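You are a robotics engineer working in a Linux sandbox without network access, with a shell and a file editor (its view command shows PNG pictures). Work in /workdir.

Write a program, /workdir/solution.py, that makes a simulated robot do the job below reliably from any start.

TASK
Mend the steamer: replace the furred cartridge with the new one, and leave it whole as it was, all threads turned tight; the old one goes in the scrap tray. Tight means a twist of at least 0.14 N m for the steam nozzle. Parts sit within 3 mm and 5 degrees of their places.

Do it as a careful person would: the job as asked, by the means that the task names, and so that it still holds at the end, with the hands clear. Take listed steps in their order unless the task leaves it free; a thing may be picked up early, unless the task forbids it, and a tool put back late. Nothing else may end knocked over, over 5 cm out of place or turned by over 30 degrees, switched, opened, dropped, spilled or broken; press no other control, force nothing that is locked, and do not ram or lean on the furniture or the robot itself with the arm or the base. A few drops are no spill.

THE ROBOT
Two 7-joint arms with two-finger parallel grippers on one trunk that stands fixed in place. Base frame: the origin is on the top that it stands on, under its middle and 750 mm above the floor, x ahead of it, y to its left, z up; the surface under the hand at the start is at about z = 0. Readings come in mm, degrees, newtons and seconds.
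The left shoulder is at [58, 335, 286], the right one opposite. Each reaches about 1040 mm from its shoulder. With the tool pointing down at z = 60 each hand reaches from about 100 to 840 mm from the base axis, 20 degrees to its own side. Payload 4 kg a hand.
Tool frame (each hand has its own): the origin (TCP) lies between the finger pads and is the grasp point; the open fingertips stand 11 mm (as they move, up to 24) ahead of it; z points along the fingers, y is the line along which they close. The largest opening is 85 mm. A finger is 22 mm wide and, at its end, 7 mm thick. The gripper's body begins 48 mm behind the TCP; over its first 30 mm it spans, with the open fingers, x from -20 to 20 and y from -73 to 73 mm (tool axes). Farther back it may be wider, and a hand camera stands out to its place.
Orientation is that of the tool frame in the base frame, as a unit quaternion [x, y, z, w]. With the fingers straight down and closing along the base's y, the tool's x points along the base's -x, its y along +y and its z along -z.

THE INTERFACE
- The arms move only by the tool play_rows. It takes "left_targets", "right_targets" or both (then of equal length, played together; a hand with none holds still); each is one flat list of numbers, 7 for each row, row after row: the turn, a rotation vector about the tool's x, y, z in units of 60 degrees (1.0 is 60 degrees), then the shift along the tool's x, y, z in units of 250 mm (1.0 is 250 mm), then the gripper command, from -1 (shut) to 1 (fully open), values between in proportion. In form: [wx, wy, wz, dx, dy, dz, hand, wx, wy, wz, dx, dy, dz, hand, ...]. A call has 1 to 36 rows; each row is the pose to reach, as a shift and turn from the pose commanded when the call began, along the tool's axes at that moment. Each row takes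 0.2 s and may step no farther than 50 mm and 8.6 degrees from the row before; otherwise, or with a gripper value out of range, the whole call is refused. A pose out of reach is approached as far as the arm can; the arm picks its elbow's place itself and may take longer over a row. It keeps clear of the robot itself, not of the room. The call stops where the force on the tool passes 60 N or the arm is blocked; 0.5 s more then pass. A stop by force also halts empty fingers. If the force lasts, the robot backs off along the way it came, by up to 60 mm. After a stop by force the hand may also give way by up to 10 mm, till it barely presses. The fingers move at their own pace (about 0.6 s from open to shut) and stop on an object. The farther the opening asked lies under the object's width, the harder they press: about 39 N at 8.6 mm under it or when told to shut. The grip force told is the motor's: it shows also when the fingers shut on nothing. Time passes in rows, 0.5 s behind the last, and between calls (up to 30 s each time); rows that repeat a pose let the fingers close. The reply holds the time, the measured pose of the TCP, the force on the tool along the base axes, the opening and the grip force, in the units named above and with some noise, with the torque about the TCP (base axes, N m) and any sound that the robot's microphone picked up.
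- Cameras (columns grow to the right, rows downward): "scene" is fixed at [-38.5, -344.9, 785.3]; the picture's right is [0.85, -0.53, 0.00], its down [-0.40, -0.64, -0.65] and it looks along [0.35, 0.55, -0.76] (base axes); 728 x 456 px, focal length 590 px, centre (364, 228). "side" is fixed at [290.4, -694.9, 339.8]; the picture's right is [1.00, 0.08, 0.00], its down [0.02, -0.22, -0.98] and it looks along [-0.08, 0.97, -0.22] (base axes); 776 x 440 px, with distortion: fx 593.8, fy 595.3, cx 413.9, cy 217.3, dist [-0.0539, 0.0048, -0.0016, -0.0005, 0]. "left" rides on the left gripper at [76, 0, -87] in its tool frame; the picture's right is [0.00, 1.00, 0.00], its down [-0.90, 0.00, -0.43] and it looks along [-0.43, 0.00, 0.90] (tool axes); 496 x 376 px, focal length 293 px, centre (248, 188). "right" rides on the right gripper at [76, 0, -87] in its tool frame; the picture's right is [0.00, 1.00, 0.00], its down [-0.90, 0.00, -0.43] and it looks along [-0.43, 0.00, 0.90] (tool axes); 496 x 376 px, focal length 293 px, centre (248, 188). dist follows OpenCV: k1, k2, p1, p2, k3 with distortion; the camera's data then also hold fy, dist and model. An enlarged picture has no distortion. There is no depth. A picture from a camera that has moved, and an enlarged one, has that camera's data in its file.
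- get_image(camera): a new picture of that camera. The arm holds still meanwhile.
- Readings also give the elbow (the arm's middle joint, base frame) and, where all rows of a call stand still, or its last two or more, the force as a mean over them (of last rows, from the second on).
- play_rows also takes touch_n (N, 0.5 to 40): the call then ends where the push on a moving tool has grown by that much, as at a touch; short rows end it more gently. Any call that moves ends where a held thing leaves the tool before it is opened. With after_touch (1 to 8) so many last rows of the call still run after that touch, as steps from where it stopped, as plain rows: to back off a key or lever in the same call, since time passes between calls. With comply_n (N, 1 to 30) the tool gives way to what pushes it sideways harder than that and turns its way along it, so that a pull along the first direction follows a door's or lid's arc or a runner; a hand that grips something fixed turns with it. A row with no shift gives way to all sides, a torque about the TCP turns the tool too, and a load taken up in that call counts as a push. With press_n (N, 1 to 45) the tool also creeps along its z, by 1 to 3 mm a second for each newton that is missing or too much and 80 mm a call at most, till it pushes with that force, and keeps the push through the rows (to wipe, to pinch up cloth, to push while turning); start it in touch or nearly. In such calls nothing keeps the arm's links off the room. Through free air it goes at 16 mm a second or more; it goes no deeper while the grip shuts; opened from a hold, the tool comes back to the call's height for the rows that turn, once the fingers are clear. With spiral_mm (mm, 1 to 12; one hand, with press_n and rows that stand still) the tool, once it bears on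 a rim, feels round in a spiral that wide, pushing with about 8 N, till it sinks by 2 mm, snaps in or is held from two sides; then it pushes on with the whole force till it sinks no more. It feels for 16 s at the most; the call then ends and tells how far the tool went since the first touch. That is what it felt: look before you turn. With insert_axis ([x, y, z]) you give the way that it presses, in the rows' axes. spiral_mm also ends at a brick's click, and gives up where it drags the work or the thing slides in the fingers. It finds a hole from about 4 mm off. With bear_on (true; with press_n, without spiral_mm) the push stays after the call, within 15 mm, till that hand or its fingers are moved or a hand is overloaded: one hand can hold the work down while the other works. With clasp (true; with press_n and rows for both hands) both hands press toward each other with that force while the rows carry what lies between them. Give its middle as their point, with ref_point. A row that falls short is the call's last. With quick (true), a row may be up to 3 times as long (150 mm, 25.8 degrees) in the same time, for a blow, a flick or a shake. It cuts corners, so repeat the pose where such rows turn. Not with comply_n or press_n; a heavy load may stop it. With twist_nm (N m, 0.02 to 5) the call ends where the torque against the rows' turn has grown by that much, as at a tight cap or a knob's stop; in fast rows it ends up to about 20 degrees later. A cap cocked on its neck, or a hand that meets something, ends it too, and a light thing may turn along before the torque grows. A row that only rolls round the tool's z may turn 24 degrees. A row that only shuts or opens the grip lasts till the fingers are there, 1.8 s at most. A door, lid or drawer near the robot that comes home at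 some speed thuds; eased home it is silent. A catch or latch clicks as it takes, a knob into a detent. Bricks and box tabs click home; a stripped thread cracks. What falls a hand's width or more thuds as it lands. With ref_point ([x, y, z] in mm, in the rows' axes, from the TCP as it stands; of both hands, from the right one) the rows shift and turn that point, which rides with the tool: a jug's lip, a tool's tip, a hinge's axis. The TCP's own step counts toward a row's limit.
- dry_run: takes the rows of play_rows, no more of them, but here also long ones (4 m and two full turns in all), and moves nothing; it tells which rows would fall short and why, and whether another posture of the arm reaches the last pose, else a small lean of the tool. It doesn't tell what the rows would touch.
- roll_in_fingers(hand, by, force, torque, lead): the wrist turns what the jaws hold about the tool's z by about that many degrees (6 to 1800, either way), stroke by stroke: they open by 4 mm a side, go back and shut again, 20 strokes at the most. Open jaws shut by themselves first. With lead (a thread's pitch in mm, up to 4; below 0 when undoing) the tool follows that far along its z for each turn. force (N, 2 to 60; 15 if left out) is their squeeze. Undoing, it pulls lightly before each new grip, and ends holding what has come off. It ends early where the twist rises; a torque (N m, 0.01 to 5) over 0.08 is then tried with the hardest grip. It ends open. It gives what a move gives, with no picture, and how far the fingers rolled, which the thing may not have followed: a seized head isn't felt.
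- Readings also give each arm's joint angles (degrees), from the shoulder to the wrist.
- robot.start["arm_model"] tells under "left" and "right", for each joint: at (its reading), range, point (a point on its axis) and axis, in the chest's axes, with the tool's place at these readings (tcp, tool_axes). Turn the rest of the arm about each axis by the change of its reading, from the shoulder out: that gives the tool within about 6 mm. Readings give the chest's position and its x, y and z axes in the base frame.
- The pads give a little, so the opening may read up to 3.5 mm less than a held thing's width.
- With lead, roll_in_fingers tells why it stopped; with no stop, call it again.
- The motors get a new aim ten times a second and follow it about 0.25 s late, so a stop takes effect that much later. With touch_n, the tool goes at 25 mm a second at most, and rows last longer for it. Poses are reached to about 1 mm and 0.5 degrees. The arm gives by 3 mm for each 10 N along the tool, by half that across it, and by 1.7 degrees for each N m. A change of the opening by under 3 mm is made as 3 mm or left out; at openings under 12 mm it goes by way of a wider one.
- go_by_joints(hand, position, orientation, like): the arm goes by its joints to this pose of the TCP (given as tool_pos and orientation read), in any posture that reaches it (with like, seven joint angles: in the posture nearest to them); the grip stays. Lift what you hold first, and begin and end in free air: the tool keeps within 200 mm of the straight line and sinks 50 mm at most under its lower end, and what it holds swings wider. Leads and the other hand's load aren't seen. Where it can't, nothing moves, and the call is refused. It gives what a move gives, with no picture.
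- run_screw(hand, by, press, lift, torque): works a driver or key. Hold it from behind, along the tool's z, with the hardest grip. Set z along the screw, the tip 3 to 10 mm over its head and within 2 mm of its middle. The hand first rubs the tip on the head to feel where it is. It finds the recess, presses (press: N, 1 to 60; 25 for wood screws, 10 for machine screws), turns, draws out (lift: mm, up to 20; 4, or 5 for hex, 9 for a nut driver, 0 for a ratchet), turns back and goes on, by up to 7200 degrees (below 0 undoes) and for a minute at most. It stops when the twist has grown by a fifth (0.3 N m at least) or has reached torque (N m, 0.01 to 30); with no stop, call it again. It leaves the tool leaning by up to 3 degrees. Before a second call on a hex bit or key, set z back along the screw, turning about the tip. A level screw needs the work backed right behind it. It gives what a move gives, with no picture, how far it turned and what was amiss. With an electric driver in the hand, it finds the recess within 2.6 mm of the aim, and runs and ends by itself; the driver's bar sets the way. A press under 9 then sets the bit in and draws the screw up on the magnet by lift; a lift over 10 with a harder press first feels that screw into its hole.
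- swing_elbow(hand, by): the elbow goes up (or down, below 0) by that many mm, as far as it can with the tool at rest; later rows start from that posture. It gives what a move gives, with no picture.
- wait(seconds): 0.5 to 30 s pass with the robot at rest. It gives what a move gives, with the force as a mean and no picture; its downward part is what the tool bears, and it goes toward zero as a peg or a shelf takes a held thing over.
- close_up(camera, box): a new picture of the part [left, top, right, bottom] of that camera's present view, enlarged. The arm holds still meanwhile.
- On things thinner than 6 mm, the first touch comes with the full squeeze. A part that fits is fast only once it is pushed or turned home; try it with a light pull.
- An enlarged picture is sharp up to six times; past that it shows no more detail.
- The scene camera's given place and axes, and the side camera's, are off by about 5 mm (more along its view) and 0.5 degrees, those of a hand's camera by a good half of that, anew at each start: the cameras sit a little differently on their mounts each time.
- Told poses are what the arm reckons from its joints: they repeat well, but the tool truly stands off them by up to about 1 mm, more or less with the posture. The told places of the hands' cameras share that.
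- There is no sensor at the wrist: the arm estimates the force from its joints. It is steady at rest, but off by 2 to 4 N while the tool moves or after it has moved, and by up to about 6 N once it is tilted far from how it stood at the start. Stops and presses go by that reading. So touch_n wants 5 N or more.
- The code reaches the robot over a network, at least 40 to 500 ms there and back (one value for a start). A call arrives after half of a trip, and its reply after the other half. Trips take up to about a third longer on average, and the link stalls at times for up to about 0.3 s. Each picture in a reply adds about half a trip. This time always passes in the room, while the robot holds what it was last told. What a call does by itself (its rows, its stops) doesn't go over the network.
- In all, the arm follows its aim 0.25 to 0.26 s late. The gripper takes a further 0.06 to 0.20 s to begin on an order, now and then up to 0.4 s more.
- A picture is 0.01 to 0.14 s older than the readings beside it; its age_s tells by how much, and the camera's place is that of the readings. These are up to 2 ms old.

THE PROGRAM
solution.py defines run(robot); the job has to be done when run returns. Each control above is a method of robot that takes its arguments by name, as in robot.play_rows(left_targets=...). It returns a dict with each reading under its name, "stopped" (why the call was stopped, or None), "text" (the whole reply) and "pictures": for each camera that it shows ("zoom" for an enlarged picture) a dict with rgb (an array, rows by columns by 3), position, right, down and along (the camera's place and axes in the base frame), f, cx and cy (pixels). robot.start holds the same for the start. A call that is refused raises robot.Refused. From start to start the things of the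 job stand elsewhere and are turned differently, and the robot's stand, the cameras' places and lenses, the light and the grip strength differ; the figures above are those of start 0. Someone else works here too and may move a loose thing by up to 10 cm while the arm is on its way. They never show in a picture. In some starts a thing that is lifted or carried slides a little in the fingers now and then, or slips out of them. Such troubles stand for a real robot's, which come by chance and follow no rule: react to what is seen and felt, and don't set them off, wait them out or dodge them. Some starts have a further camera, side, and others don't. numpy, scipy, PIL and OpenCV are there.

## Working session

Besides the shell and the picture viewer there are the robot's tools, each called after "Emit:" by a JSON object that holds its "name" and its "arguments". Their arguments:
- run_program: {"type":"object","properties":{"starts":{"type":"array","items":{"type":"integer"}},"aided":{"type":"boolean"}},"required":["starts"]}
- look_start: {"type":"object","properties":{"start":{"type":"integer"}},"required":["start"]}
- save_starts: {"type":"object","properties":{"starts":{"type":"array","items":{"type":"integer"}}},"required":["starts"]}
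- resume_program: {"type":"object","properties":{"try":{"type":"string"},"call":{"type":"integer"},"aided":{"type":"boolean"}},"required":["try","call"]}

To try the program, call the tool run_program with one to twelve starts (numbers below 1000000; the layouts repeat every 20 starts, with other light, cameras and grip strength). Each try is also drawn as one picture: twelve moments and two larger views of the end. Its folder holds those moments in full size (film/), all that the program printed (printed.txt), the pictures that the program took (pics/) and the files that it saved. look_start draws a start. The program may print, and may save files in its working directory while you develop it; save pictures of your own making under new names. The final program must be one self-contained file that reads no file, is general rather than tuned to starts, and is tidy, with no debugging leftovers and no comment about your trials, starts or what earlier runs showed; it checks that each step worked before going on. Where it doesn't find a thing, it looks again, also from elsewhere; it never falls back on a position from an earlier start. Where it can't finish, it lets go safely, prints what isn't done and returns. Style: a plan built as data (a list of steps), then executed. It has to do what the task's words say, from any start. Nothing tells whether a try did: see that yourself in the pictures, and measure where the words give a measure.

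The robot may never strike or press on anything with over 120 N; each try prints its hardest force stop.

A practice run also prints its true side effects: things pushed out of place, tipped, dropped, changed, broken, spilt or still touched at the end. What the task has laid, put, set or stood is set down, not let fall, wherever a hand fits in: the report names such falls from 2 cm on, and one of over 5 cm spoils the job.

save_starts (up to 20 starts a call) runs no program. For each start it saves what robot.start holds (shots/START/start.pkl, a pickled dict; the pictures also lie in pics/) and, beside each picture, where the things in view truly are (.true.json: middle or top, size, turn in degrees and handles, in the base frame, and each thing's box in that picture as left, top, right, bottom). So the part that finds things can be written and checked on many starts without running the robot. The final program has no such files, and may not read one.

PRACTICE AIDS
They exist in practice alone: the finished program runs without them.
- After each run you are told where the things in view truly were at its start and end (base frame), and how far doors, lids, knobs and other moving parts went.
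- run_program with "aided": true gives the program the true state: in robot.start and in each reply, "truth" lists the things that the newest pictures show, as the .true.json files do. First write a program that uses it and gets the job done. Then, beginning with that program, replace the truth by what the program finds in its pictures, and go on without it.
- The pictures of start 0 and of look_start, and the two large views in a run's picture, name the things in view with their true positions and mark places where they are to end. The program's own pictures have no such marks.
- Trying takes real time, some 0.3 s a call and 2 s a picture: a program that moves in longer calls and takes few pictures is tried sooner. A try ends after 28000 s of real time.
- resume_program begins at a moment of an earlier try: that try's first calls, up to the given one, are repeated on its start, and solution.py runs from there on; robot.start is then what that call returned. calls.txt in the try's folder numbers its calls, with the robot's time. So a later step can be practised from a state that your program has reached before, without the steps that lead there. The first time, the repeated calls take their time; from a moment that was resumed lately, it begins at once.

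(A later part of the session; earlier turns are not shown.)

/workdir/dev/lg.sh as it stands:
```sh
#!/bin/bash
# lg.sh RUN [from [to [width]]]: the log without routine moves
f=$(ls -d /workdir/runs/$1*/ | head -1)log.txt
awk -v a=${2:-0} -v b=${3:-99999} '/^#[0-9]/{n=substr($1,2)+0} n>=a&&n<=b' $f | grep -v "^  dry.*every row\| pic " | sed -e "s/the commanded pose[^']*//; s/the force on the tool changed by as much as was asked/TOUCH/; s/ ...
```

```bash
cd /workdir; sed -n 421,900p dev/p5_job.py
```

```text
        return []

    # ---- the steps

    def survey(self):
        self.rest(self.idle)
        for position, axes in LOOKOUTS[:3]:
            self.arm.move(position, axes)
            view = self.look()
            self.overviews.append(view)
            for part in (DOME, NEW):
                if part not in self.poses:
                    self.part_in(view, part)
            if self.tray is None:
                self.tray_in(view)
        for part in (DOME, NEW):
            if part not in self.poses:
                self.find(part)
        if self.tray is None:
            self.search(self.tray_in, "scrap tray")

    def set_aside(self, part):
        self.pick_up(part)
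        self.stand(self.bare_places(part))
        if not self.sight(part) or self.poses[part].tilt > 8:
            raise Trouble(f"the {part.name} does not stand where it was put")

    def unscrew(self, part):
        self.grasp(part, roll=-STROKE / 2)
        arm, rise = self.arm, THREAD_PITCH * STROKE / 360
        for stroke in range(1, 12):
            arm.roll(STROKE, rise, step=8 if stroke == 1 else 15)
            z = min(self.poses[part].foot[2] + rise, NOZZLE_LOOSE_Z)
            self.poses[part] = Pose(at_height(self.poses[part].foot, z))
            if stroke * STROKE > THREAD_TURN:
                start = arm.position
                if arm.move(start + 10 * UP, step=1, touch_n=TOUCH):
                    self.take(part)
                    arm.hold.foot[2] -= 10
                    return
                arm.move(start)
            arm.let_go(part)
            arm.roll(-STROKE)
            arm.shut_on(part)
        raise Trouble(f"the {part.name} does not come off")

    def scrap(self, part):
        self.pick_up(part)
        arm = self.arm
        for _ in range(3):
            before = self.tray.mean(0)
            axes = tool_axes(arm.easy_yaw(before))
            self.travel(at_height(before - 50 * axes[:, 0], self.safe_height(axes)), axes)
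            self.search(self.tray_in, "scrap tray")
            if apart(before, self.tray.mean(0)) < 20:
                break
        middle = at_height(self.tray.mean(0), TRAY_FLOOR_Z)
        self.stand([(0, middle), *((3, middle + 15 * level(way)) for way in range(0, 360, 60))])
        self.check_scrapped(part)

    def check_scrapped(self, part):
        if not self.sight(part):
            self.find(part)
        self.tray_in(self.look())
        middle = self.poses[part].at(part.middle)
        rim = self.tray[:, :2].astype(np.float32)
        if cv2.pointPolygonTest(rim, middle[:2].tolist(), True) < 10 or middle[2] > 55:
            raise Trouble(f"the {part.name} is not in the tray")

    def ready_arm_for(self, part):
        """A part that lies goes from hand to hand, so the other camera is made ready."""
        if self.arm.held is part or self.idle.calibrated:
            return
        self.line_up(part, 0.0)
        if self.poses[part].tilt >= 35:
            self.change_arms()
            self.calibrate()
            self.change_arms()

    def over_steamer(self, part, z):
        """Brings the part to the steamer. Returns the place for its foot, and the yaw."""
        self.pick_up(part)
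        if angle_between(self.arm.hold.axis, -UP) > 12:
            self.set_aside(part)
            self.pick_up(part)
        self.measure_steamer()
        foot, yaw = at_height(self.poses[BASE].foot, z), yaw_and_lean(self.arm.axes)[0]
        self.arm.measure_hold()
        return foot, yaw

    def insert(self, part):
        if part not in self.mounted:
            self.ready_arm_for(part)
            foot, yaw = self.over_steamer(part, part.seat_z)
            arm = self.arm
            short = self.lower_onto(foot, yaw, above=NECK_Z - part.seat_z + 10, force=26)
            if short > NECK_Z - part.seat_z - 6:
                arm.play([(arm.position, arm.axes)] * 2, press_n=30, spiral_mm=4)
                short = arm.held_pose().foot[2] - foot[2]
            if short > NECK_Z - part.seat_z - 8:
                raise Trouble(f"the {part.name} does not go into the neck")
            self.release()
            self.mounted.append(part)
            self.poses[part] = Pose(foot)
        for force in (30, 45, None):
            if self.standing_proud(part) < 2:
                return
            if force:
                self.press(part, force)
        raise Trouble(f"the {part.name} does not go home")

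    def standing_proud(self, part):
        """How far the cartridge in the neck stands over its seat."""
        self.measure_steamer()
        seat = Pose(at_height(self.poses[BASE].foot, part.seat_z))
        view = self.look(seat.place(part.surface + 20 * UP))
        pose, quality = best(fit(view, part.shapes, Pose(seat.at(up)), leeway((0.2, 0.2, 10)))
                             for up in (0, 10, 20, 30))
        if quality < 0.35:
            self.mounted.remove(part)
            del self.poses[part]
            raise Trouble(f"the {part.name} is not in the neck")
        self.poses[part] = Pose(seat.at(max(0, pose.foot[2] - part.seat_z)))
        return pose.foot[2] - part.seat_z

    def press(self, part, force):
        """Pushes on the top of a part with the shut fingers."""
        arm = self.arm
        top = self.poses[part].at(part.length + fingertips(0))
        self.travel(top + 30 * UP, tool_axes(yaw_and_lean(arm.axes)[0]))
        arm.grip(0.0)
        arm.feel(top - 3 * UP, step=2)
        arm.play([(arm.position, arm.axes)] * 10, press_n=force)
        arm.move(top + 30 * UP, step=10)
        arm.grip(part.width + 22)

    def put_on(self, part, z, above):
        """Sets a part on the steamer, lets it settle, and sees that it sits in the middle."""
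        foot, yaw = self.over_steamer(part, z)
        short = self.lower_onto(foot, yaw, above)
        if short > 7:
            raise Trouble(f"the {part.name} does not go down on the steamer")
        if part is DOME:
            self.arm.play([(self.arm.position, self.arm.axes)] * 6, press_n=25)
        self.release()
        view = self.look(Pose(foot).place(part.surface))
        pose, quality = fit(view, part.shapes, Pose(foot), ON_LEVEL)
        if quality < SURE or apart(pose.foot, foot) > 2.5:
            raise Trouble(f"the {part.name} sits askew")
        self.mounted.append(part)
        self.poses[part] = Pose(foot)

    def screw_on(self, part):
        if part not in self.mounted:
            self.put_on(part, NOZZLE_LOOSE_Z, above=40)
        self.grasp(part, roll=STROKE / 2)
        arm, turned = self.arm, 0.0
        while turned < THREAD_TURN + 400:
            done, stopped = self.screw_stroke(turned)
            turned += done
            z = max(NOZZLE_LOOSE_Z - THREAD_PITCH * turned / 360, part.seat_z)
            self.poses[part] = Pose(at_height(self.poses[part].foot, z))
            arm.let_go(part)
            if stopped:
                break
            arm.roll(done)
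            arm.shut_on(part)
        else:
            self.mounted.remove(part)
            raise Trouble(f"the {part.name} does not take the thread")
        arm.move(arm.position + HOVER * UP, step=15)
        self.poses[part] = Pose(at_height(self.poses[part].foot, part.seat_z))

    def screw_stroke(self, turned):
        """One stroke clockwise. Returns how far it turned, and whether the twist is tight."""
        arm, done = self.arm, 0.0
        slack = self.arm.read("wrist_torque")[2]
        while done < STROKE - 1:
            near = turned + done > THREAD_TURN - 61
            angle = min(STROKE - done, 36 if near else THREAD_TURN - 60 - turned - done)
            before = arm.axes
            free = arm.roll(-angle, -THREAD_PITCH * angle / 360, 1.5 if near else 8, twist_nm=0.3)
            done += turn_between(before, arm.axes)[2]
            if not free:
                for _ in range(5):
                    if arm.read("wrist_torque")[2] - slack > TIGHT:
                        return done, True
                    arm.play([(arm.position, arm.axes @ turn(1.5 * UP))] * 2)
                    done += 1.5
        return done, False

    def press_on(self, part):
        if part not in self.mounted:
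            self.link.sounds.clear()
            self.put_on(part, part.seat_z, above=15)
        for force in (25, 35, 45, None):
            if any("snap" in sound or "click" in sound for sound in self.link.sounds):
                return
            if force:
                self.press(part, force)
        raise Trouble(f"the {part.name} does not snap home")

    def withdraw(self):
        self.rest(self.arm)

    # ---- when a step goes wrong

    def recover(self):
        """Draws the hands back from whatever they touch; what is held stays held."""
        for arm in (self.idle, self.arm):
            if not arm.held and arm.opening < 50:
                arm.grip(min(max(arm.read("grip_width") + 22, 56), FULL_OPENING))
            if arm.position[2] < 300:
                arm.move(arm.position - 50 * arm.axes[:, 2], step=10)
        self.rest(self.idle)

    def give_up(self):
        """Sets down what is held and takes the hands away."""
        if self.arm.held:
            self.stand(self.bare_places(self.arm.held))
        self.rest(self.arm)


Step = namedtuple("Step", "name action parts", defaults=[()])

PLAN = [
    Step("look over the table", Job.survey),
    Step("measure the steamer", Job.calibrate),
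    Step("set the dome aside", Job.set_aside, [DOME]),
    Step("unscrew the nozzle", Job.unscrew, [NOZZLE]),
    Step("set the nozzle aside", Job.set_aside, [NOZZLE]),
    Step("put the old cartridge in the scrap tray", Job.scrap, [OLD]),
    Step("push the new cartridge home", Job.insert, [NEW]),
    Step("screw the nozzle on tight", Job.screw_on, [NOZZLE]),
    Step("press the dome on", Job.press_on, [DOME]),
    Step("take the hands away", Job.withdraw),
]
ATTEMPTS = 5


def attempt(name, action, *arguments):
    try:
        action(*arguments)
    except Trouble as trouble:
        print(f"{name}: {trouble}")
        return False
    return True


def run(robot):
    job = Job(robot)
    for number, step in enumerate(PLAN):
        for _ in range(ATTEMPTS):
            if attempt(step.name, step.action, job, *step.parts):
                break
            attempt("draw back", job.recover)
        else:
            attempt("let go", job.give_up)
            print("Not done:", "; ".join(left.name for left in PLAN[number:]))
            return
    print("The steamer is mended.")
```

```bash
cd /workdir; ls runs | tail; dev/lg.sh 015_start0 0 99999 200 | wc; dev/lg.sh 015_start0 0 99999 220 | awk '/screw the nozzle on/{f=1} f' 
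```

```text
008_start0
009_start0
010_start0
012_start22
012_start28
012_start34
013_start0
014_start0
015_start0
015_start3
    228    4658   29588
===== screw the nozzle on tight
#152 line_up>travel r t=255.1 p=[379.3 60.8 145.9] e=[ 0.1 1.16 -2.1 ] y=-129 l=[-0.2 0.16] F=[-0.7 0.2 1. ] Tz=0.01 w=76.7 q7=9 
#153 travel>feel r t=257.6 p=[378.2 59.4 106.1] e=[-1. -0.24 -0.65] y=-129 l=[-0.1 0.21] F=[-1.3 1.3 0.6] Tz=-0.07 w=76.7 q7=9 {'touch_n': 10.0} 
 SIGHT nozzle True 2 0.96 0.97 [379.51 59.6 28.02] tilt=0.0 TRUE c=[379.0, 59.0, 26.0] tilt=0 yaw=-106.0
#155 pick_up>grasp r t=258.9 p=[380. 59.7 106.4] e=[ 0.49 0.1 -0.12] y=-129 l=[-0.2 0.16] F=[-1.2 0.9 1.3] Tz=-0.08 w=76.7 q7=9 
#156 grasp>feel r t=262.4 p=[379.7 59. 36. ] e=[ 0.19 -0.6 -0.52] y=-129 l=[-0.2 0.16] F=[-2.1 1.2 0.5] Tz=0.12 w=76.7 q7=10 {'touch_n': 10.0} 
 SIGHT nozzle True 2 0.93 0.93 [379.5 59.96 27.81] tilt=0.0 TRUE c=[379.0, 59.0, 26.0] tilt=0 yaw=-106.0
#158 shut_on>grip r t=264.3 p=[379.6 59.2 36.4] e=[ 0.05 -0.25 0.01] y=-129 l=[-0.05 0.1 ] F=[-2. 1. 0.9] Tz=0.09 w=54.9 q7=10 
#159 over_steamer>pick_up r t=266.7 p=[379.7 60.4 52.5] e=[0.14 0.94 0.11] y=-129 l=[-0.05 0.1 ] F=[-0.5 0.5 -0.1] Tz=-0.19 w=54.9 q7=10 
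#160 over_steamer>pick_up r t=269.1 p=[379.3 59.3 88.5] e=[-0.3 -0.36 0.09] y=-129 l=[-0.05 0.1 ] F=[-1.5 1.7 -1.2] Tz=-0.06 w=54.9 q7=10 
#161 pick_up>rise r t=270.8 p=[380.1 59.7 158.1] e=[ 0.55 0.1 -0.04] y=-129 l=[-0.05 0.1 ] F=[-0.4 0.7 -1. ] Tz=-0.08 w=54.9 q7=8 
#162 measure_steamer>travel r t=273.3 p=[ 251. -119.2 165.2] e=[ 0.06 -0.26 0.2 ] y=-131 l=[-0.05 0.1 ] F=[-1.5 0.9 0.5] Tz=0.02 w=54.9 q7=5 
 SIGHT base True 1 0.98 0.98 [277.08 -89.07 36. ] tilt=0.0 TRUE c=[277.0, -89.0, 36.0] tilt=0 yaw=-25.0
 HOLD nozzle 1 0.97 [ 0.59 -0.53 34.09] [-0. -0. -1.] -> [ 0.47 -0.55 34.24] [-0. -0. -1.] [ 250.83 -118.49 156.46] tilt=0.1 TRUE c=[250.0, -120.0, 154.0] tilt=0 yaw=-104.0
#165 lower_onto>travel r t=275.0 p=[277.2 -90. 157.8] e=[-0.05 -0.21 -0.49] y=-131 l=[-0.09 0.21] F=[-1.6 -0.2 -1. ] Tz=-0.01 w=54.9 q7=8 
#166 travel>feel r t=276.5 p=[277.3 -89.7 142.5] e=[ 0.05 0.09 -0.23] y=-131 l=[-0.09 0.21] F=[-1.5 1. 0.3] Tz=0.22 w=54.9 q7=9 {'touch_n': 10.0} 
#167 lower_onto>feel r t=281.8 p=[277.9 -89. 104.2] e=[0.65 0.79 9.47] y=-131 l=[-0.05 0.1 ] F=[-1.2 1.3 1.1] Tz=-0.04 w=54.9 q7=11 {'touch_n': 10.0} ["row23: TOUCH; 's line, as far along as the tool got"]
#168 lower_onto>feel r t=283.6 p=[277.9 -89. 104.3] e=[0.47 0.58 7.06] y=-131 l=[-0.05 0.1 ] F=[-1. 1.9 1.1] Tz=-0.05 w=54.9 q7=11 {'touch_n': 10.0} ["row5: TOUCH; 's line, as far along as the tool got"]
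#169 let_go>grip r t=284.7 p=[277.3 -89.7 104.4] e=[-0.6 -0.7 0.1] y=-131 l=[-0.05 0.1 ] F=[-1. 1.2 -0.1] Tz=0.15 w=76.7 q7=11 
#170 put_on>release r t=286.4 p=[277.7 -89.5 174.7] e=[-0.33 -0.56 0.4 ] y=-131 l=[ 0. -0.] F=[-0.9 0.9 0.1] Tz=-0.02 w=76.7 q7=6 
#173 line_up>travel r t=290.1 p=[277.2 -89.8 172.4] e=[ 0.12 -0.73 -0.1 ] y=-43 l=[ 0. -0.] F=[-0.8 -0.2 -0.8] Tz=0.05 w=76.7 q7=90 
 SIGHT nozzle True 2 0.79 0.79 [277.57 -89.51 94. ] tilt=0.0 TRUE c=[277.0, -89.0, 93.0] tilt=0 yaw=-103.0
#175 screw_on>grasp r t=291.3 p=[277. -89.8 172.4] e=[-0.57 -0.29 -0.1 ] y=-43 l=[ 0. -0.] F=[-0.6 -0.3 -0.8] Tz=0.04 w=76.7 q7=90 
#176 grasp>feel r t=294.8 p=[277. -90.2 102. ] e=[-0.57 -0.69 -0.5 ] y=-43 l=[-0.11 0.04] F=[-2.1 0.2 1.4] Tz=0.09 w=76.4 q7=89 {'touch_n': 10.0} 
 SIGHT nozzle True 3 0.77 0.77 [277.69 -89.54 94. ] tilt=0.0 TRUE c=[277.0, -89.0, 93.0] tilt=0 yaw=-103.0
#178 screw_on>grasp r t=296.0 p=[277.2 -90.1 102.4] e=[-0.49 -0.56 -0.1 ] y=-43 l=[ 0. -0.] F=[-1.8 0.5 1.5] Tz=0.06 w=76.7 q7=89 
#179 shut_on>grip r t=297.9 p=[277.5 -89.8 102.7] e=[-0.19 -0.26 0.2 ] y=-43 l=[ 0.11 -0.04] F=[-1.5 1.4 0.8] Tz=-0.02 w=54.3 q7=89 
#181 screw_stroke>roll r t=304.1 p=[277. -89.2 100.9] e=[-0.69 0.34 -0.13] y=141 l=[-0.18 0.19] F=[-3.1 3.3 0.6] Tz=0.13 w=54.3 q7=-51 {'twist_nm': 0.3} 
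#182 let_go>grip r t=305.4 p=[278. -89.6 101.4] e=[ 0.31 -0.06 0.37] y=141 l=[-0.18 0.19] F=[-1.2 0.7 0.9] Tz=-0.08 w=76.4 q7=-50 
#183 screw_on>roll r t=308.2 p=[277.6 -89.4 101.6] e=[-0.09 0.14 0.57] y=-43 l=[ 0.36 -0.02] F=[-2.5 1.1 -0.7] Tz=-0.01 w=76.4 q7=26 
#184 shut_on>grip r t=310.1 p=[277.3 -89.6 101.6] e=[-0.37 -0.09 0.45] y=-43 l=[0.26 0.02] F=[-1.7 0.8 2.4] Tz=-0.13 w=54.3 q7=26 
#186 screw_stroke>roll r t=318.8 p=[277.4 -89.4 100.1] e=[-0.27 0.11 0.42] y=141 l=[-0.04 -0.11] F=[-1.4 1. 3.6] Tz=0.13 w=54.3 q7=-114 {'twist_nm': 0.3} 
#187 let_go>grip r t=320.1 p=[277.6 -89.8 99.9] e=[-0.07 -0.29 0.22] y=141 l=[0.19 0.18] F=[-0.3 0. -0.8] Tz=0.06 w=77.3 q7=-113 
#188 screw_on>roll r t=323.2 p=[277.6 -89. 99.3] e=[-0.07 0.51 -0.38] y=-43 l=[0.08 0.21] F=[-1.1 0.7 -0.1] Tz=-0.17 w=77.3 q7=15 
#189 shut_on>grip r t=325.0 p=[277.3 -89.2 99.2] e=[-0.36 0.23 -0.42] y=-43 l=[-0.02 0.26] F=[-2.2 1.2 0. ] Tz=-0.04 w=54.3 q7=15 
#191 screw_stroke>roll r t=330.8 p=[277.6 -89.7 97.8] e=[-0.06 -0.28 -0.35] y=141 l=[ 0.29 -0.22] F=[-1.5 0.6 0.7] Tz=-0.09 w=54.3 q7=-138 {'twist_nm': 0.3} 
#192 let_go>grip r t=331.9 p=[277.7 -89.5 97.8] e=[ 0.04 -0.08 -0.35] y=141 l=[-0.18 0.18] F=[-1.4 1.4 0.7] Tz=0.07 w=76.4 q7=-138 
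#193 screw_on>roll r t=335.3 p=[277.4 -89.6 97.5] e=[-0.26 -0.18 -0.65] y=-43 l=[0.23 0.28] F=[-1.3 1.4 -0.6] Tz=-0.1 w=76.4 q7=12 
#194 shut_on>grip r t=337.2 p=[277.4 -89.5 97.7] e=[-0.21 -0.05 -0.34] y=-43 l=[0.19 0.17] F=[-1.3 1.4 -0.5] Tz=-0.09 w=54.9 q7=12 
#196 screw_stroke>roll r t=346.2 p=[277.3 -89.3 96.2] e=[-0.31 0.15 -0.38] y=141 l=[-0.04 -0.11] F=[-1.1 0.5 0.6] Tz=-0.04 w=54.9 q7=-146 {'twist_nm': 0.3} 
#197 let_go>grip r t=347.3 p=[277.3 -89.3 96.2] e=[-0.31 0.15 -0.38] y=141 l=[-0.04 -0.11] F=[-0.7 0.3 0.6] Tz=-0.02 w=76.7 q7=-146 
#198 screw_on>roll r t=350.9 p=[277.5 -89.5 96.5] e=[-0.11 -0.05 -0.08] y=-43 l=[0.23 0.28] F=[-1. 1.4 0.4] Tz=-0.14 w=76.7 q7=11 
#199 shut_on>grip r t=352.6 p=[277.4 -89.4 96.5] e=[-0.19 0.06 -0.06] y=-43 l=[0.19 0.17] F=[-0.9 1.2 0.7] Tz=-0.13 w=54.9 q7=11 
#200 screw_stroke>roll r t=359.5 p=[277.1 -89.5 95.7] e=[-0.49 -0.04 0.27] y=-179 l=[ 0. -0.11] F=[-1.1 2.1 0.2] Tz=-0.03 w=54.9 q7=-114 {'twist_nm': 0.3} 
#201 screw_stroke>roll r t=366.3 p=[277.1 -89.4 95.4] e=[-0.49 0.06 0.27] y=145 l=[-0.03 -0.11] F=[-1.4 0.9 -0.2] Tz=0.07 w=54.9 q7=-145 {'twist_nm': 0.3} 
#202 screw_stroke>roll r t=367.6 p=[277.1 -89.4 95.3] e=[-0.49 0.06 0.2 ] y=141 l=[-0.04 -0.11] F=[-1.1 1.1 0.9] Tz=0.05 w=54.9 q7=-148 {'twist_nm': 0.3} 
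#203 let_go>grip r t=368.7 p=[277.1 -89.4 95.3] e=[-0.49 0.06 0.2 ] y=140 l=[-0.04 -0.11] F=[-1.6 1.6 0.8] Tz=-0.06 w=76.7 q7=-148 
#204 screw_on>roll r t=372.2 p=[277.5 -89.7 95.2] e=[-0.09 -0.24 0.1 ] y=-43 l=[-0.02 0.26] F=[-0.8 0.8 0.8] Tz=0.04 w=76.7 q7=11 
#205 shut_on>grip r t=374.0 p=[277.2 -89.4 95.2] e=[-0.38 0.1 0.09] y=-43 l=[0.02 0.36] F=[-0.4 1.1 0.2] Tz=0.16 w=54.9 q7=10 
#206 screw_stroke>roll r t=378.9 p=[277.2 -89.1 95. ] e=[-0.37 0.4 0.19] y=-66 l=[0.19 0.29] F=[-0.8 2.1 -0.4] Tz=-0.21 w=54.9 q7=-11 {'twist_nm': 0.3} ['row18: the torque grew by the amount asked; ']
#207 screw_on>screw_stroke r t=380.0 p=[277.2 -89.1 95. ] e=[0. 0. 0.] y=-66 l=[0.19 0.29] F=[ 0. 1.6 -0.5] Tz=0.43 w=54.9 q7=-11 
#208 screw_on>screw_stroke r t=381.1 p=[277.1 -89. 95. ] e=[-0.1 0.1 0. ] y=-68 l=[0.29 0.22] F=[ 0.4 1.3 -0.1] Tz=0.69 w=54.3 q7=-12 
#209 let_go>grip r t=382.4 p=[277.2 -89. 95. ] e=[0. 0.1 0. ] y=-69 l=[0.29 0.22] F=[-1.1 1.1 -0.8] Tz=0.09 w=76.7 q7=-14 
#210 screw_on r t=384.1 p=[277.6 -89.8 165.3] e=[ 0.4 -0.7 0.3] y=-69 l=[0.29 0.22] F=[-1.1 1.6 0.8] Tz=-0.15 w=76.7 q7=-10 
===== press the dome on
#212 line_up>travel r t=387.6 p=[ 401.1 -259.9 179.8] e=[ 0.73 0.23 -0.21] y=-168 l=[-0.08 -0.35] F=[-1.4 2.1 1.3] Tz=0.03 w=48.7 q7=-62 
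 SIGHT dome True 1 0.96 0.96 [ 401.05 -260.22 52.86] tilt=0.4 TRUE c=[401.0, -261.0, 53.0] tilt=0 yaw=-140.0
#214 pick_up>grasp r t=389.0 p=[ 400.8 -259.5 179.9] e=[0.64 0.59 0.04] y=-167 l=[-0.19 -0.37] F=[-1.2 2.2 1.2] Tz=0.08 w=48.7 q7=-62 
#215 grasp>feel r t=392.5 p=[ 401.1 -259.7 109.5] e=[ 0.45 0.46 -0.36] y=-167 l=[-0.19 -0.37] F=[-2.2 1.2 0.9] Tz=-0.09 w=48.7 q7=-67 {'touch_n': 10.0} 
 SIGHT dome False 9 0.09 0.13 TRUE c=[391.0, -311.0, 53.0] tilt=0 yaw=-141.0
#217 shut_on>grip r t=394.3 p=[ 401.2 -259.7 109.7] e=[ 0.44 0.35 -0.07] y=-167 l=[-0.19 -0.37] F=[-2.2 1.1 0.8] Tz=-0.09 w=0.0 q7=-67 
!!!!! TROUBLE the fingers shut to 0 mm, not on the dome
===== draw back
#218 recover>grip r t=395.8 p=[ 401.2 -259.7 109.6] e=[ 0.44 0.35 -0.17] y=-167 l=[-0.19 -0.37] F=[-2.2 1.2 0.9] Tz=-0.07 w=56.8 q7=-67 
#219 recover r t=397.6 p=[ 400.2 -259.7 160. ] e=[-0.22 0.26 0.23] y=-167 l=[-0.06 -0.47] F=[-0.9 0.6 -0.4] Tz=-0.09 w=56.8 q7=-63 
#220 recover>rest l t=398.5 p=[329.8 619.8 380.3] e=[-0.2 -0.2 0.3] y=-134 l=[-0.04 0.11] F=[ 1.2 -2.5 1.2] Tz=0.17 w=85.1 q7=1 
===== press the dome on
#222 line_up>travel r t=400.1 p=[ 400.1 -259.8 180. ] e=[-0.06 0.29 0.14] y=-167 l=[-0.08 -0.35] F=[-0.7 1.8 0.1] Tz=0.06 w=48.7 q7=-61 
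 SIGHT dome True 2 0.1 0.97 [ 390.58 -310.59 52.79] tilt=0.2 TRUE c=[391.0, -311.0, 53.0] tilt=0 yaw=-141.0
#225 line_up>travel r t=402.1 p=[ 390.6 -310.4 179.8] e=[0.39 0.04 0.01] y=-175 l=[-0.1 -0.46] F=[-0.7 1.5 0.2] Tz=0.09 w=48.7 q7=-63 
 SIGHT dome True 1 0.97 0.97 [ 390.66 -310.42 52.54] tilt=0.4 TRUE c=[391.0, -311.0, 53.0] tilt=0 yaw=-141.0
#227 pick_up>grasp r t=403.3 p=[ 390.6 -310.1 179.7] e=[0.81 0.08 0.16] y=-175 l=[-0.21 -0.47] F=[-0.8 1.6 0.3] Tz=0.11 w=48.7 q7=-63 
#228 grasp>feel r t=406.8 p=[ 390.4 -309.5 109.3] e=[ 0.13 0.81 -0.24] y=-175 l=[-0.22 -0.35] F=[-0.8 0.7 0.2] Tz=0.01 w=48.7 q7=-69 {'touch_n': 10.0} 
 SIGHT dome True 1 0.91 0.91 [ 390.69 -310.55 52.99] tilt=0.3 TRUE c=[391.0, -311.0, 53.0] tilt=0 yaw=-141.0
#230 shut_on>grip r t=408.7 p=[ 390.4 -309.6 109.6] e=[0.11 0.58 0.1 ] y=-175 l=[-0.21 -0.47] F=[-1.3 0.8 0.6] Tz=0.09 w=26.3 q7=-69 
#231 over_steamer>pick_up r t=411.0 p=[ 390.4 -310.2 125.7] e=[ 0.16 -0.04 0.2 ] y=-175 l=[-0.21 -0.47] F=[-1.4 1.4 -2.2] Tz=-0.07 w=26.3 q7=-68 
#232 over_steamer>pick_up r t=413.5 p=[ 390.3 -309.9 161.3] e=[ 0.16 0.23 -0.23] y=-175 l=[-0.21 -0.47] F=[-1.6 1.1 -1.5] Tz=-0.06 w=26.3 q7=-65 
#233 pick_up>rise r t=415.2 p=[ 390.5 -310.3 235.7] e=[ 0.33 -0.21 0.72] y=-175 l=[-0.21 -0.47] F=[-1.7 1.4 -2.2] Tz=0.0 w=26.3 q7=-59 
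#234 measure_steamer>travel r t=416.9 p=[ 290.6 -253.6 234.9] e=[ 0.13 0.44 -0.09] y=-176 l=[0.11 0. ] F=[-1.3 0.1 -1.9] Tz=0.07 w=26.3 q7=-74 
 SIGHT nozzle True 2 0.69 0.69 [277.09 -88.3 85.5 ] tilt=0.0 TRUE c=[277.0, -89.0, 86.0] tilt=0 yaw=74.0
 HOLD dome 1 0.96 [ -0.37 0.55 109.61] [ 0. 0. -1.] -> [ -0.26 -0.1 109.58] [ 0. 0. -1.] [ 290.6 -253.59 178.32] tilt=0.4 TRUE c=[291.0, -254.0, 178.0] tilt=1 yaw=-141.0
#237 lower_onto>travel r t=419.7 p=[277.2 -87.7 235.2] e=[0.4 0.3 0.08] y=-176 l=[-0.45 -0.36] F=[-1. 1.5 -2.1] Tz=0.03 w=26.3 q7=-87 
#238 travel>feel r t=422.8 p=[277.2 -87.8 176.7] e=[0.4 0.2 0.12] y=-176 l=[-0.22 -0.35] F=[-1.4 0.9 -1.2] Tz=-0.03 w=26.3 q7=-92 {'touch_n': 10.0} 
#239 lower_onto>feel r t=425.6 p=[276.9 -88.7 163.3] e=[ 0.1 -0.7 9.72] y=-176 l=[-0.33 -0.36] F=[-0.8 1.5 -1.7] Tz=-0.12 w=26.3 q7=-93 {'touch_n': 10.0} ["row10: TOUCH; 's line, as far along as the tool got"]
#240 lower_onto>feel r t=427.3 p=[277.3 -88.6 163.3] e=[ 0.47 -0.4 6.98] y=-176 l=[-0.33 -0.36] F=[-1. 0.2 -1.3] Tz=0.1 w=26.3 q7=-93 {'touch_n': 10.0} ["row5: TOUCH; 's line, as far along as the tool got"]
#241 press_on>put_on r t=429.2 p=[277.3 -89.3 161.9] e=[ 0. -0.7 -1.4] y=-176 l=[-0.22 -0.35] F=[-5.1 -7.6 22.4] Tz=0.01 w=26.3 q7=-93 {'press_n': 25} ['heard: snap']
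#242 let_go>grip r t=430.7 p=[277.2 -89.4 161.9] e=[-0.1 -0.1 0. ] y=-176 l=[-0.1 -0.35] F=[-2.1 0.3 -0.2] Tz=0.03 w=49.3 q7=-93 
#243 put_on>release r t=432.4 p=[277.5 -88.3 223.6] e=[ 0.63 0.74 -8.3 ] y=-176 l=[-0.1 -0.46] F=[-0.7 1.4 -0.6] Tz=0.03 w=49.3 q7=-86 
===== take the hands away
#245 withdraw>rest r t=434.2 p=[277.6 -88.2 329.6] e=[ 0.1 0.1 -0.4] y=-176 l=[-0.1 -0.46] F=[-0.8 0.1 -0.4] Tz=-0.07 w=49.3 q7=-80 
#246 withdraw>rest r t=438.5 p=[ 331.3 -619.5 379.9] e=[ 1.3 0.5 -0.1] y=133 l=[0.24 0.27] F=[-1.2 0.9 0.4] Tz=-0.01 w=49.3 q7=-40 
```

```bash
cd /workdir; dev/lg.sh 015_start0 0 151 200 | grep -v "^#.*\(travel\|rise\|rest\)" 
```

```text
===== look over the table
#5 survey r t=10.2 p=[335.4 19.9 414.5] e=[ 0.4 -0.1 -0.5] y=-0 l=[-0.19 21.9 ] F=[-0.9 1.4 0.3] Tz=-0.17 w=85.1 q7=122 
 SIGHT dome True 1 0.99 0.99 [278.45 -84.59 105. ] tilt=0.0 TRUE c=[276.0, -85.0, 105.0] tilt=0 yaw=-104.0
 SIGHT new cartridge True 2 0.98 0.98 [243.57 189.51 33.23] tilt=0.0 TRUE c=[242.0, 186.0, 43.0] tilt=0 yaw=-163.0
#9 survey r t=13.2 p=[299.8 165.6 350.9] e=[-0.2 0.6 0.9] y=-0 l=[-0.09 20.04] F=[-2. 2. 1.2] Tz=-0.1 w=85.1 q7=111 
#11 survey r t=16.6 p=[ 340. -171.1 378.9] e=[ 0. -1.1 -1.1] y=-15 l=[ 5.56 19.37] F=[-0.8 1. 0.2] Tz=-0.1 w=85.1 q7=140 
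===== measure the steamer
#13 calibrate>grip r t=17.8 p=[ 340.1 -170.5 378.7] e=[ 0.1 -0.22 -1.03] y=-15 l=[ 5.29 19.28] F=[-0.4 1.7 0.4] Tz=-0.15 w=85.1 q7=140 
 SIGHT dome True 1 0.99 0.99 [275.28 -86.21 105. ] tilt=0.0 TRUE c=[276.0, -85.0, 105.0] tilt=0 yaw=-104.0
#17 calibrate r t=26.0 p=[275.1 -86.4 245.9] e=[-0.18 -0.19 -0.1 ] y=141 l=[-0.11 0.04] F=[-1.4 2. 0.3] Tz=0.02 w=85.1 q7=-88 
#19 calibrate r t=27.7 p=[275.1 -86.5 175. ] e=[-0.18 -0.29 -1. ] y=141 l=[ 0. -0.] F=[-1.5 0.2 0.3] Tz=0.04 w=85.1 q7=-89 
#22 calibrate r t=33.8 p=[275. -85.1 176.2] e=[-0.28 1.11 0.2 ] y=-42 l=[ 0.07 -0.15] F=[-1.8 1.1 0.4] Tz=0.02 w=85.1 q7=72 
#24 calibrate r t=35.5 p=[ 304.7 -113.2 246. ] e=[0.03 0.14 0. ] y=-43 l=[ 0.32 -0.13] F=[-0.2 2.3 -1.1] Tz=-0.11 w=85.1 q7=87 
 MOUNT [-0.15 -1.66 -0.71 0.07 -0. 0.01] [276.56 -84.6 147.25] 0.02863884533535397 [1.0, 0.97, 1.0, 1.0] TRUE c=[276.0, -85.0, 36.0] tilt=0 yaw=-104.0
===== set the dome aside
 SIGHT dome True 1 0.99 0.99 [276.54 -84.89 105. ] tilt=0.0 TRUE c=[276.0, -85.0, 105.0] tilt=0 yaw=-104.0
#29 pick_up>grasp r t=40.3 p=[276.8 -83.9 232.1] e=[0.26 0.99 0.1 ] y=-131 l=[0.01 0.26] F=[-0.2 0.4 0.3] Tz=0.05 w=49.3 q7=-6 
#30 grasp>feel r t=43.9 p=[276.2 -84.8 161.5] e=[-0.34 0.09 -0.5 ] y=-131 l=[-0.14 0.31] F=[-1.3 1.4 1. ] Tz=0.11 w=49.3 q7=-11 {'touch_n': 10.0} 
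 SIGHT dome True 1 0.95 0.95 [276.23 -84.71 105. ] tilt=0.0 TRUE c=[276.0, -85.0, 105.0] tilt=0 yaw=-104.0
#32 pick_up>grasp r t=45.1 p=[276.5 -84.7 161.8] e=[ 0.27 0.01 -0.2 ] y=-131 l=[0.01 0.26] F=[-0.7 1.8 1.1] Tz=0.09 w=49.3 q7=-11 
#33 shut_on>grip r t=46.8 p=[277. -84.1 161.9] e=[ 0.77 0.61 -0.1 ] y=-131 l=[ 0.26 -0.01] F=[0.9 3.4 0.8] Tz=0.04 w=26.0 q7=-11 
#34 set_aside>pick_up r t=49.1 p=[276.3 -84.1 178. ] e=[0.07 0.61 0. ] y=-131 l=[ 0.26 -0.01] F=[ 0.1 0.1 -2.7] Tz=-0.1 w=26.0 q7=-10 ['heard: pop']
#35 set_aside>pick_up r t=51.6 p=[276.2 -83.8 213.8] e=[-0.04 0.81 -0.2 ] y=-131 l=[ 0.26 -0.01] F=[-0.4 0.6 -2. ] Tz=0.0 w=26.0 q7=-7 
 HOLD dome 1 0.99 [ -1.35 0.12 109.9 ] [ 0. -0. -1.] -> [ -1.24 0.24 109.45] [ 0. -0. -1.] [274.95 -84.83 179.34] tilt=0.0 TRUE c=[275.0, -85.0, 179.0] tilt=0 yaw=-104.0
 HOLD dome 1 0.95 [ -1.24 0.24 109.45] [ 0. -0. -1.] -> [ -1.21 -0.46 109.58] [ 0. -0. -1.] [ 399.86 -259.62 177.92] tilt=0.1 TRUE c=[400.0, -260.0, 178.0] tilt=0 yaw=-140.0
#43 lower_onto>feel r t=65.8 p=[ 402.3 -260. 109.7] e=[0.92 0.71 8.13] y=-167 l=[ 0.14 -0.22] F=[-0.7 1. -0.8] Tz=0.08 w=26.0 q7=-6 {'touch_n': 10.0} ["row14: TOUCH; 's line, as far along as the tool 
#44 lower_onto>feel r t=67.5 p=[ 401.7 -260.5 109.9] e=[0.19 0.11 7.13] y=-167 l=[ 0.24 -0.09] F=[-0.5 0.1 -1.4] Tz=0.08 w=26.0 q7=-6 {'touch_n': 10.0} ["row5: TOUCH; 's line, as far along as the tool
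#45 let_go>grip r t=68.8 p=[ 401.8 -260.4 110. ] e=[0.1 0.1 0.1] y=-167 l=[ 0.24 -0.09] F=[-0.5 0. 0.7] Tz=0.1 w=49.3 q7=-6 
#46 stand>release r t=70.5 p=[ 401.8 -260.6 180. ] e=[0.21 0.19 0.1 ] y=-167 l=[ 0.25 -0.2 ] F=[-1.6 0.8 -0.2] Tz=-0.11 w=49.3 q7=-3 
 SIGHT dome True 1 0.96 0.96 [ 401.28 -260.31 53.01] tilt=0.4 TRUE c=[401.0, -261.0, 53.0] tilt=0 yaw=-140.0
===== unscrew the nozzle
 SIGHT nozzle True 2 0.74 0.74 [275.62 -83.92 85.5 ] tilt=0.0 TRUE c=[276.0, -85.0, 86.0] tilt=0 yaw=-104.0
#51 unscrew>grasp r t=74.8 p=[276.1 -83.2 164.7] e=[0.48 0.72 0.7 ] y=141 l=[-0.11 0.04] F=[-0.8 0.2 1.3] Tz=-0.11 w=77.3 q7=-92 
#52 grasp>feel r t=78.3 p=[276. -84. 94.3] e=[ 0.38 -0.08 0.3 ] y=141 l=[-0.18 0.18] F=[-2. 0.3 0.5] Tz=0.0 w=77.3 q7=-94 {'touch_n': 10.0} 
 SIGHT nozzle True 3 0.77 0.77 [275.34 -83.67 85.5 ] tilt=0.0 TRUE c=[276.0, -85.0, 86.0] tilt=0 yaw=-104.0
#54 unscrew>grasp r t=79.8 p=[275.1 -83. 93.6] e=[-0.24 0.67 -0.4 ] y=141 l=[-0.11 0.04] F=[-1.7 0.2 0.5] Tz=0.0 w=77.3 q7=-94 
#55 shut_on>grip r t=81.6 p=[274.9 -83.7 94.4] e=[-0.44 -0.03 0.4 ] y=141 l=[-0.29 0.22] F=[-2.8 -1.7 1.1] Tz=-0.17 w=54.9 q7=-94 
#56 unscrew>roll r t=86.5 p=[277.6 -86.7 95.7] e=[ 2.26 -3.03 0.23] y=-51 l=[-0.09 -0.46] F=[ 2.5 -7.1 0. ] Tz=0.01 w=54.9 q7=33 
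#57 let_go>grip r t=88.4 p=[277.7 -86.7 95.7] e=[0.1 0. 0. ] y=-51 l=[-0.04 -0.62] F=[-0.4 1.4 -0.5] Tz=-0.02 w=76.7 q7=33 
#58 unscrew>roll r t=91.1 p=[275.4 -82.4 95.7] e=[-2.2 4.3 0. ] y=133 l=[0.26 0.01] F=[-0.6 1. 0.6] Tz=-0.11 w=76.7 q7=-40 
#59 shut_on>grip r t=92.9 p=[274.8 -83.5 95.7] e=[-0.6 -1.1 0. ] y=133 l=[0.09 0.21] F=[-1.8 1.1 0.4] Tz=-0.03 w=54.9 q7=-40 
#60 unscrew>roll r t=96.1 p=[278. -86.5 97.1] e=[ 2.6 -4.09 -0.07] y=-51 l=[-0.2 -0.16] F=[ 2.8 -9.3 1.4] Tz=-0.05 w=54.9 q7=92 
#61 let_go>grip r t=98.0 p=[278.1 -86.5 97.1] e=[ 2.7 -4.09 -0.07] y=-51 l=[-0.15 -0.31] F=[-1.2 1.2 0.3] Tz=-0.16 w=76.7 q7=92 
#62 unscrew>roll r t=101.1 p=[275.9 -82.8 96.9] e=[-2.2 3.7 -0.2] y=133 l=[-0.05 -0.11] F=[0.3 0.1 0.1] Tz=-0.02 w=76.7 q7=-31 
#63 shut_on>grip r t=102.9 p=[275.1 -83.7 97. ] e=[-0.8 -0.9 0.1] y=133 l=[-0.27 0.24] F=[-2.1 -1.7 1.8] Tz=-0.14 w=54.9 q7=-31 
#64 unscrew>roll r t=106.1 p=[277.6 -86.2 98.5] e=[ 1.7 -3.4 0.13] y=-51 l=[-0.2 -0.41] F=[ 2. -10.8 0.7] Tz=0.03 w=54.9 q7=96 
#65 let_go>grip r t=108.3 p=[277.6 -86.2 98.5] e=[ 1.7 -3.4 0.13] y=-50 l=[-0.09 -0.46] F=[-1.2 0.2 -0.1] Tz=0.04 w=76.7 q7=96 
#66 unscrew>roll r t=111.4 p=[275.8 -82.7 98.6] e=[-1.8 3.5 0.1] y=133 l=[ 0. -0.] F=[-2.1 1.7 0.1] Tz=-0.03 w=76.7 q7=-32 
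#67 shut_on>grip r t=113.2 p=[275.1 -83.6 98.6] e=[-0.7 -0.9 0. ] y=133 l=[-0.01 0.26] F=[-1.6 1.9 0.7] Tz=-0.15 w=54.3 q7=-31 
#68 unscrew>roll r t=116.4 p=[277.5 -86.5 100.1] e=[ 1.7 -3.8 0.03] y=-51 l=[ 0.01 -0.26] F=[ 3.2 -9.6 0. ] Tz=-0.17 w=54.3 q7=99 
#69 let_go>grip r t=118.5 p=[277.5 -86.5 100.1] e=[ 1.7 -3.8 0.03] y=-50 l=[ 0.01 -0.26] F=[-1.4 0.9 -0.5] Tz=-0.03 w=77.3 q7=99 
#70 unscrew>roll r t=121.6 p=[275.5 -82.4 99.8] e=[-2. 4.1 -0.3] y=133 l=[ 0.06 -0.15] F=[-0.3 1. 0.3] Tz=0.11 w=77.3 q7=-28 
#71 shut_on>grip r t=123.5 p=[275.1 -83.6 99.8] e=[-0.4 -1.2 0. ] y=133 l=[-0.11 0.05] F=[-1.1 1.6 -0.6] Tz=0.1 w=54.0 q7=-28 
#72 unscrew>roll r t=126.6 p=[277.5 -86.4 101.3] e=[ 2. -4. 0.03] y=-51 l=[ 0. -0.26] F=[ 4.1 -9.5 -0.1] Tz=-0.15 w=54.0 q7=94 
#73 let_go>grip r t=128.7 p=[277.5 -86.3 101.3] e=[ 2. -3.9 0.03] y=-50 l=[ 0.01 -0.26] F=[-1.3 1.4 0.5] Tz=-0.08 w=77.3 q7=95 
#74 unscrew>roll r t=131.8 p=[275. -83. 101.] e=[-2.5 3.3 -0.3] y=133 l=[ 0.16 -0.2 ] F=[-0.8 0.5 0.6] Tz=-0.03 w=77.3 q7=-30 
#75 shut_on>grip r t=133.6 p=[274.9 -83.5 101.9] e=[-0.1 -0.5 0.9] y=133 l=[0.05 0.11] F=[-0.8 0.8 0.2] Tz=0.0 w=54.9 q7=-30 
#76 unscrew>roll r t=137.0 p=[277.5 -85.9 102.6] e=[ 2.51 -2.9 0.13] y=-51 l=[-0.35 -0.21] F=[ 3. -6.2 -1.9] Tz=0.0 w=54.9 q7=86 
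#77 unscrew r t=139.7 p=[275.5 -83.1 113.3] e=[-2. 2.8 0.7] y=-51 l=[0.05 0.1 ] F=[-1. -0.9 0.3] Tz=-0.11 w=54.9 q7=86 {'touch_n': 10.0} 
#78 unscrew r t=140.6 p=[277.7 -86.3 102.3] e=[ 0.2 -0.4 -0.3] y=-51 l=[0.05 0.1 ] F=[ 0.3 1.9 -2.5] Tz=0.05 w=54.3 q7=87 
#79 let_go>grip r t=141.8 p=[277.6 -86.3 102.2] e=[ 0.1 -0.4 -0.4] y=-51 l=[0.05 0.1 ] F=[-0.8 1.3 0.5] Tz=0.07 w=76.4 q7=87 
#80 unscrew>roll r t=145.0 p=[277.7 -85.8 102.4] e=[ 0.2 0.1 -0.2] y=133 l=[0.2 0.16] F=[-1. 0.9 -0.1] Tz=-0.02 w=76.4 q7=-38 
#81 shut_on>grip r t=146.8 p=[277.7 -86.2 102.2] e=[ 0.1 -0.35 -0.3 ] y=133 l=[0.09 0.21] F=[-1.3 0.5 0.2] Tz=0.07 w=54.9 q7=-38 
#82 unscrew>roll r t=149.9 p=[277.6 -85.4 104. ] e=[-0. 0.45 0.03] y=-51 l=[ 0.21 -0.1 ] F=[-1.7 1.5 0.1] Tz=0.02 w=54.9 q7=78 
#83 unscrew r t=152.6 p=[277.4 -86.1 113.4] e=[-0.2 -0.25 -0.57] y=-51 l=[0.26 0. ] F=[-0.3 1.2 -0.6] Tz=-0.16 w=54.9 q7=78 {'touch_n': 10.0} 
===== set the nozzle aside
 HOLD nozzle 5 0.97 [ 3.03 -0.2 34.91] [ 0. 0. -1.] -> [-1.48 0.14 30.14] [ 0.01 -0. -1. ] [278.28 -87.04 108.75] tilt=0.3 TRUE c=[279.0, -88.0, 107.0] tilt=0 yaw=-28.0
 HOLD nozzle 1 0.9 [-1.48 0.14 30.14] [ 0.01 -0. -1. ] -> [-1.12 0.28 29.41] [ 0. -0. -1.] [379.91 60.16 149.78] tilt=0.4 TRUE c=[379.0, 59.0, 148.0] tilt=0 yaw=-106.0
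#91 lower_onto>feel r t=166.9 p=[380.4 61. 32.2] e=[-0.1 0.03 10.79] y=-129 l=[0.31 0.15] F=[0. 0.3 0.5] Tz=0.1 w=54.9 q7=12 {'touch_n': 10.0} ["row13: TOUCH; 's line, as far along as the tool got"]
#92 lower_onto>feel r t=169.0 p=[380.9 61.2 32.2] e=[0.43 0.22 7. ] y=-129 l=[ 0.26 -0. ] F=[-0.6 0.8 0.8] Tz=0.08 w=54.9 q7=12 {'touch_n': 10.0} ["row7: TOUCH; 's line, as far along as the tool got"]
#93 let_go>grip r t=170.3 p=[380.5 60.2 32.1] e=[-0.4 -1. -0.1] y=-129 l=[ 0.26 -0. ] F=[-0.4 1.1 0.7] Tz=0.07 w=76.7 q7=12 
#94 stand>release r t=171.9 p=[380.9 60.7 103.1] e=[ 0. -0.19 0.9 ] y=-129 l=[ 0.41 -0.06] F=[-1.5 1.3 0.5] Tz=-0.19 w=76.7 q7=10 
 SIGHT nozzle True 2 0.97 0.98 [379.2 59.64 28.25] tilt=0.0 TRUE c=[379.0, 59.0, 26.0] tilt=0 yaw=-106.0
===== put the old cartridge in the scrap tray
 SIGHT base True 1 0.94 0.94 [277.18 -88.65 36. ] tilt=0.0 TRUE c=[277.0, -89.0, 36.0] tilt=0 yaw=-25.0
#100 pick_up>grasp r t=177.6 p=[276.7 -88.6 166.9] e=[-0.48 0.05 -0.1 ] y=-131 l=[-0.1 -0.05] F=[-0.6 1.2 1.6] Tz=-0.12 w=56.0 q7=7 
#101 grasp>feel r t=181.1 p=[276.7 -89. 96.7] e=[-0.48 -0.35 -0.3 ] y=-131 l=[-0.16 -0.2 ] F=[-2.3 1.2 1.5] Tz=0.12 w=56.0 q7=11 {'touch_n': 10.0} 
 SIGHT base True 1 0.91 0.91 [277.32 -88.73 36. ] tilt=0.0 TRUE c=[277.0, -89.0, 36.0] tilt=0 yaw=-25.0
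#103 pick_up>grasp r t=182.4 p=[276.8 -88.9 97. ] e=[-0.52 -0.17 0. ] y=-131 l=[-0.16 -0.2 ] F=[-2.3 1.1 1.4] Tz=0.11 w=56.0 q7=11 
#104 shut_on>grip r t=183.7 p=[277.2 -89.2 97.2] e=[-0.12 -0.47 0.2 ] y=-131 l=[-0.16 -0.2 ] F=[-0.7 -0.7 1.7] Tz=0.19 w=33.9 q7=11 
#105 scrap>pick_up r t=186.0 p=[276.6 -88.6 113.7] e=[-0.72 0.13 0.7 ] y=-131 l=[-0.21 -0.1 ] F=[-2.3 -0.6 -9.9] Tz=-0.11 w=33.9 q7=10 
#106 scrap>pick_up r t=188.5 p=[277.2 -88. 148.7] e=[-0.12 0.73 -0.3 ] y=-131 l=[-0.16 -0.2 ] F=[-0.2 0.3 -0.5] Tz=-0.13 w=33.9 q7=8 
 HOLD old cartridge 1 1.0 [ 0.42 -0.53 70.2 ] [ 0. 0. -1.] -> [-1.1 -0.48 70.44] [ 0.01 0. -1. ] [344.04 235. 158.16] tilt=0.6 TRUE c=[344.0, 235.0, 158.0] tilt=0 yaw=-11.0
 HOLD old cartridge 1 0.97 [-1.1 -0.48 70.44] [ 0.01 0. -1. ] -> [ 0.3 -1.62 70.47] [-0.01 0.02 -1. ] [364.48 286.29 158.23] tilt=1.5 TRUE c=[365.0, 287.0, 159.0] tilt=0 yaw=-11.0
#116 lower_onto>feel r t=205.8 p=[365.9 286.2 74.4] e=[-0.05 0.26 7.92] y=-116 l=[-0.64 -0.27] F=[-0.9 0.3 0. ] Tz=0.07 w=33.9 q7=3 {'touch_n': 10.0} ["row14: TOUCH; 's line, as far along as the tool 
#117 lower_onto>feel r t=208.1 p=[365.1 285.6 74.6] e=[-0.85 -0.37 7.2 ] y=-116 l=[-1.15 -0.31] F=[-1.7 -0.5 0.4] Tz=-0.06 w=33.9 q7=3 {'touch_n': 10.0} ["row7: TOUCH; 's line, as far along as the too
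#118 let_go>grip r t=209.5 p=[365.1 285.6 74.4] e=[ 0. 0. -0.2] y=-116 l=[-1.15 -0.31] F=[-1.8 0. -0.2] Tz=-0.07 w=56.8 q7=3 
#119 stand>release r t=211.2 p=[365.5 286.3 143.8] e=[ 0.78 -0.71 -0.78] y=-116 l=[-1.15 -0.31] F=[-1.4 -0.1 0.1] Tz=0.07 w=56.8 q7=2 
 SIGHT old cartridge True 2 0.84 0.86 [365.43 284.48 39.56] tilt=0.0 TRUE c=[366.0, 284.0, 39.0] tilt=0 yaw=-9.0
===== push the new cartridge home
 SIGHT new cartridge True 4 0.56 0.98 [241.81 185.95 41.84] tilt=0.0 TRUE c=[242.0, 186.0, 43.0] tilt=0 yaw=-163.0
 SIGHT new cartridge True 2 0.96 0.99 [241.97 185.8 41.9 ] tilt=0.0 TRUE c=[242.0, 186.0, 43.0] tilt=0 yaw=-163.0
 SIGHT new cartridge True 2 0.96 0.99 [241.89 185.77 41.95] tilt=0.0 TRUE c=[242.0, 186.0, 43.0] tilt=0 yaw=-163.0
#133 pick_up>grasp r t=220.8 p=[242. 185.6 146.8] e=[ 0.11 -0.17 -0.15] y=-109 l=[-0.07 0.09] F=[-0.9 1.3 -0.2] Tz=0.03 w=56.8 q7=4 
#134 grasp>feel r t=224.2 p=[241.8 185.7 77.1] e=[-0.09 -0.07 0.15] y=-109 l=[-0.23 0.12] F=[-1. 0.3 1.9] Tz=0.05 w=56.8 q7=5 {'touch_n': 10.0} 
 SIGHT new cartridge True 2 0.83 0.94 [241.65 185.93 43.1 ] tilt=0.0 TRUE c=[242.0, 186.0, 43.0] tilt=0 yaw=-163.0
#136 shut_on>grip r t=226.3 p=[241.8 185.7 77.5] e=[-0.07 -0.05 0.52] y=-109 l=[-0.07 0.09] F=[-1.1 0.3 2. ] Tz=0.05 w=33.9 q7=5 
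#137 over_steamer>pick_up r t=228.6 p=[242.3 185.9 93.1] e=[0.43 0.14 0.12] y=-109 l=[-0.07 0.09] F=[-1.6 0.4 -0.5] Tz=-0.17 w=33.9 q7=5 
#138 over_steamer>pick_up r t=231.1 p=[242.2 185.9 129.6] e=[0.25 0.1 0.6 ] y=-109 l=[-0.07 0.09] F=[-2.2 -0.1 -2.1] Tz=-0.04 w=33.9 q7=5 
 SIGHT base True 1 0.91 0.91 [277.34 -88.78 36. ] tilt=0.0 TRUE c=[277.0, -89.0, 36.0] tilt=0 yaw=-25.0
 HOLD new cartridge 1 0.97 [ 0.28 -0.13 69.4 ] [-0. -0. -1.] -> [-0. -0.68 69.76] [ 0. -0. -1.] [ 248.96 -118.35 159.04] tilt=0.4 TRUE c=[250.0, -118.0, 159.0] tilt=0 yaw=174.0
#145 lower_onto>feel r t=247.7 p=[277.7 -89.3 96.5] e=[-0.26 0.25 7.74] y=-131 l=[ 0.26 -0.01] F=[-4.6 -2.3 22.1] Tz=0.01 w=33.9 q7=12 {'touch_n': 26} 
#146 let_go>grip r t=249.3 p=[277.7 -89.4 96.4] e=[-0.26 0.15 7.64] y=-131 l=[ 0.26 -0.01] F=[-1.3 0.8 1.9] Tz=0.0 w=56.8 q7=12 
#147 insert>release r t=251.0 p=[277.7 -90.6 159.5] e=[ 0.01 -0.89 -6.9 ] y=-131 l=[ 0.41 -0.07] F=[-1.9 0.3 -0.4] Tz=-0.17 w=56.8 q7=8 
 SIGHT base True 1 0.98 0.98 [277.33 -88.88 36. ] tilt=0.0 TRUE c=[277.0, -89.0, 36.0] tilt=0 yaw=-25.0
 PROUD -2.4291635684090807 [0.52, 0.52, 0.29, 0.29] TRUE c=[278.0, -89.0, 62.0] tilt=0 yaw=174.0
===== screw the nozzle on tight
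```

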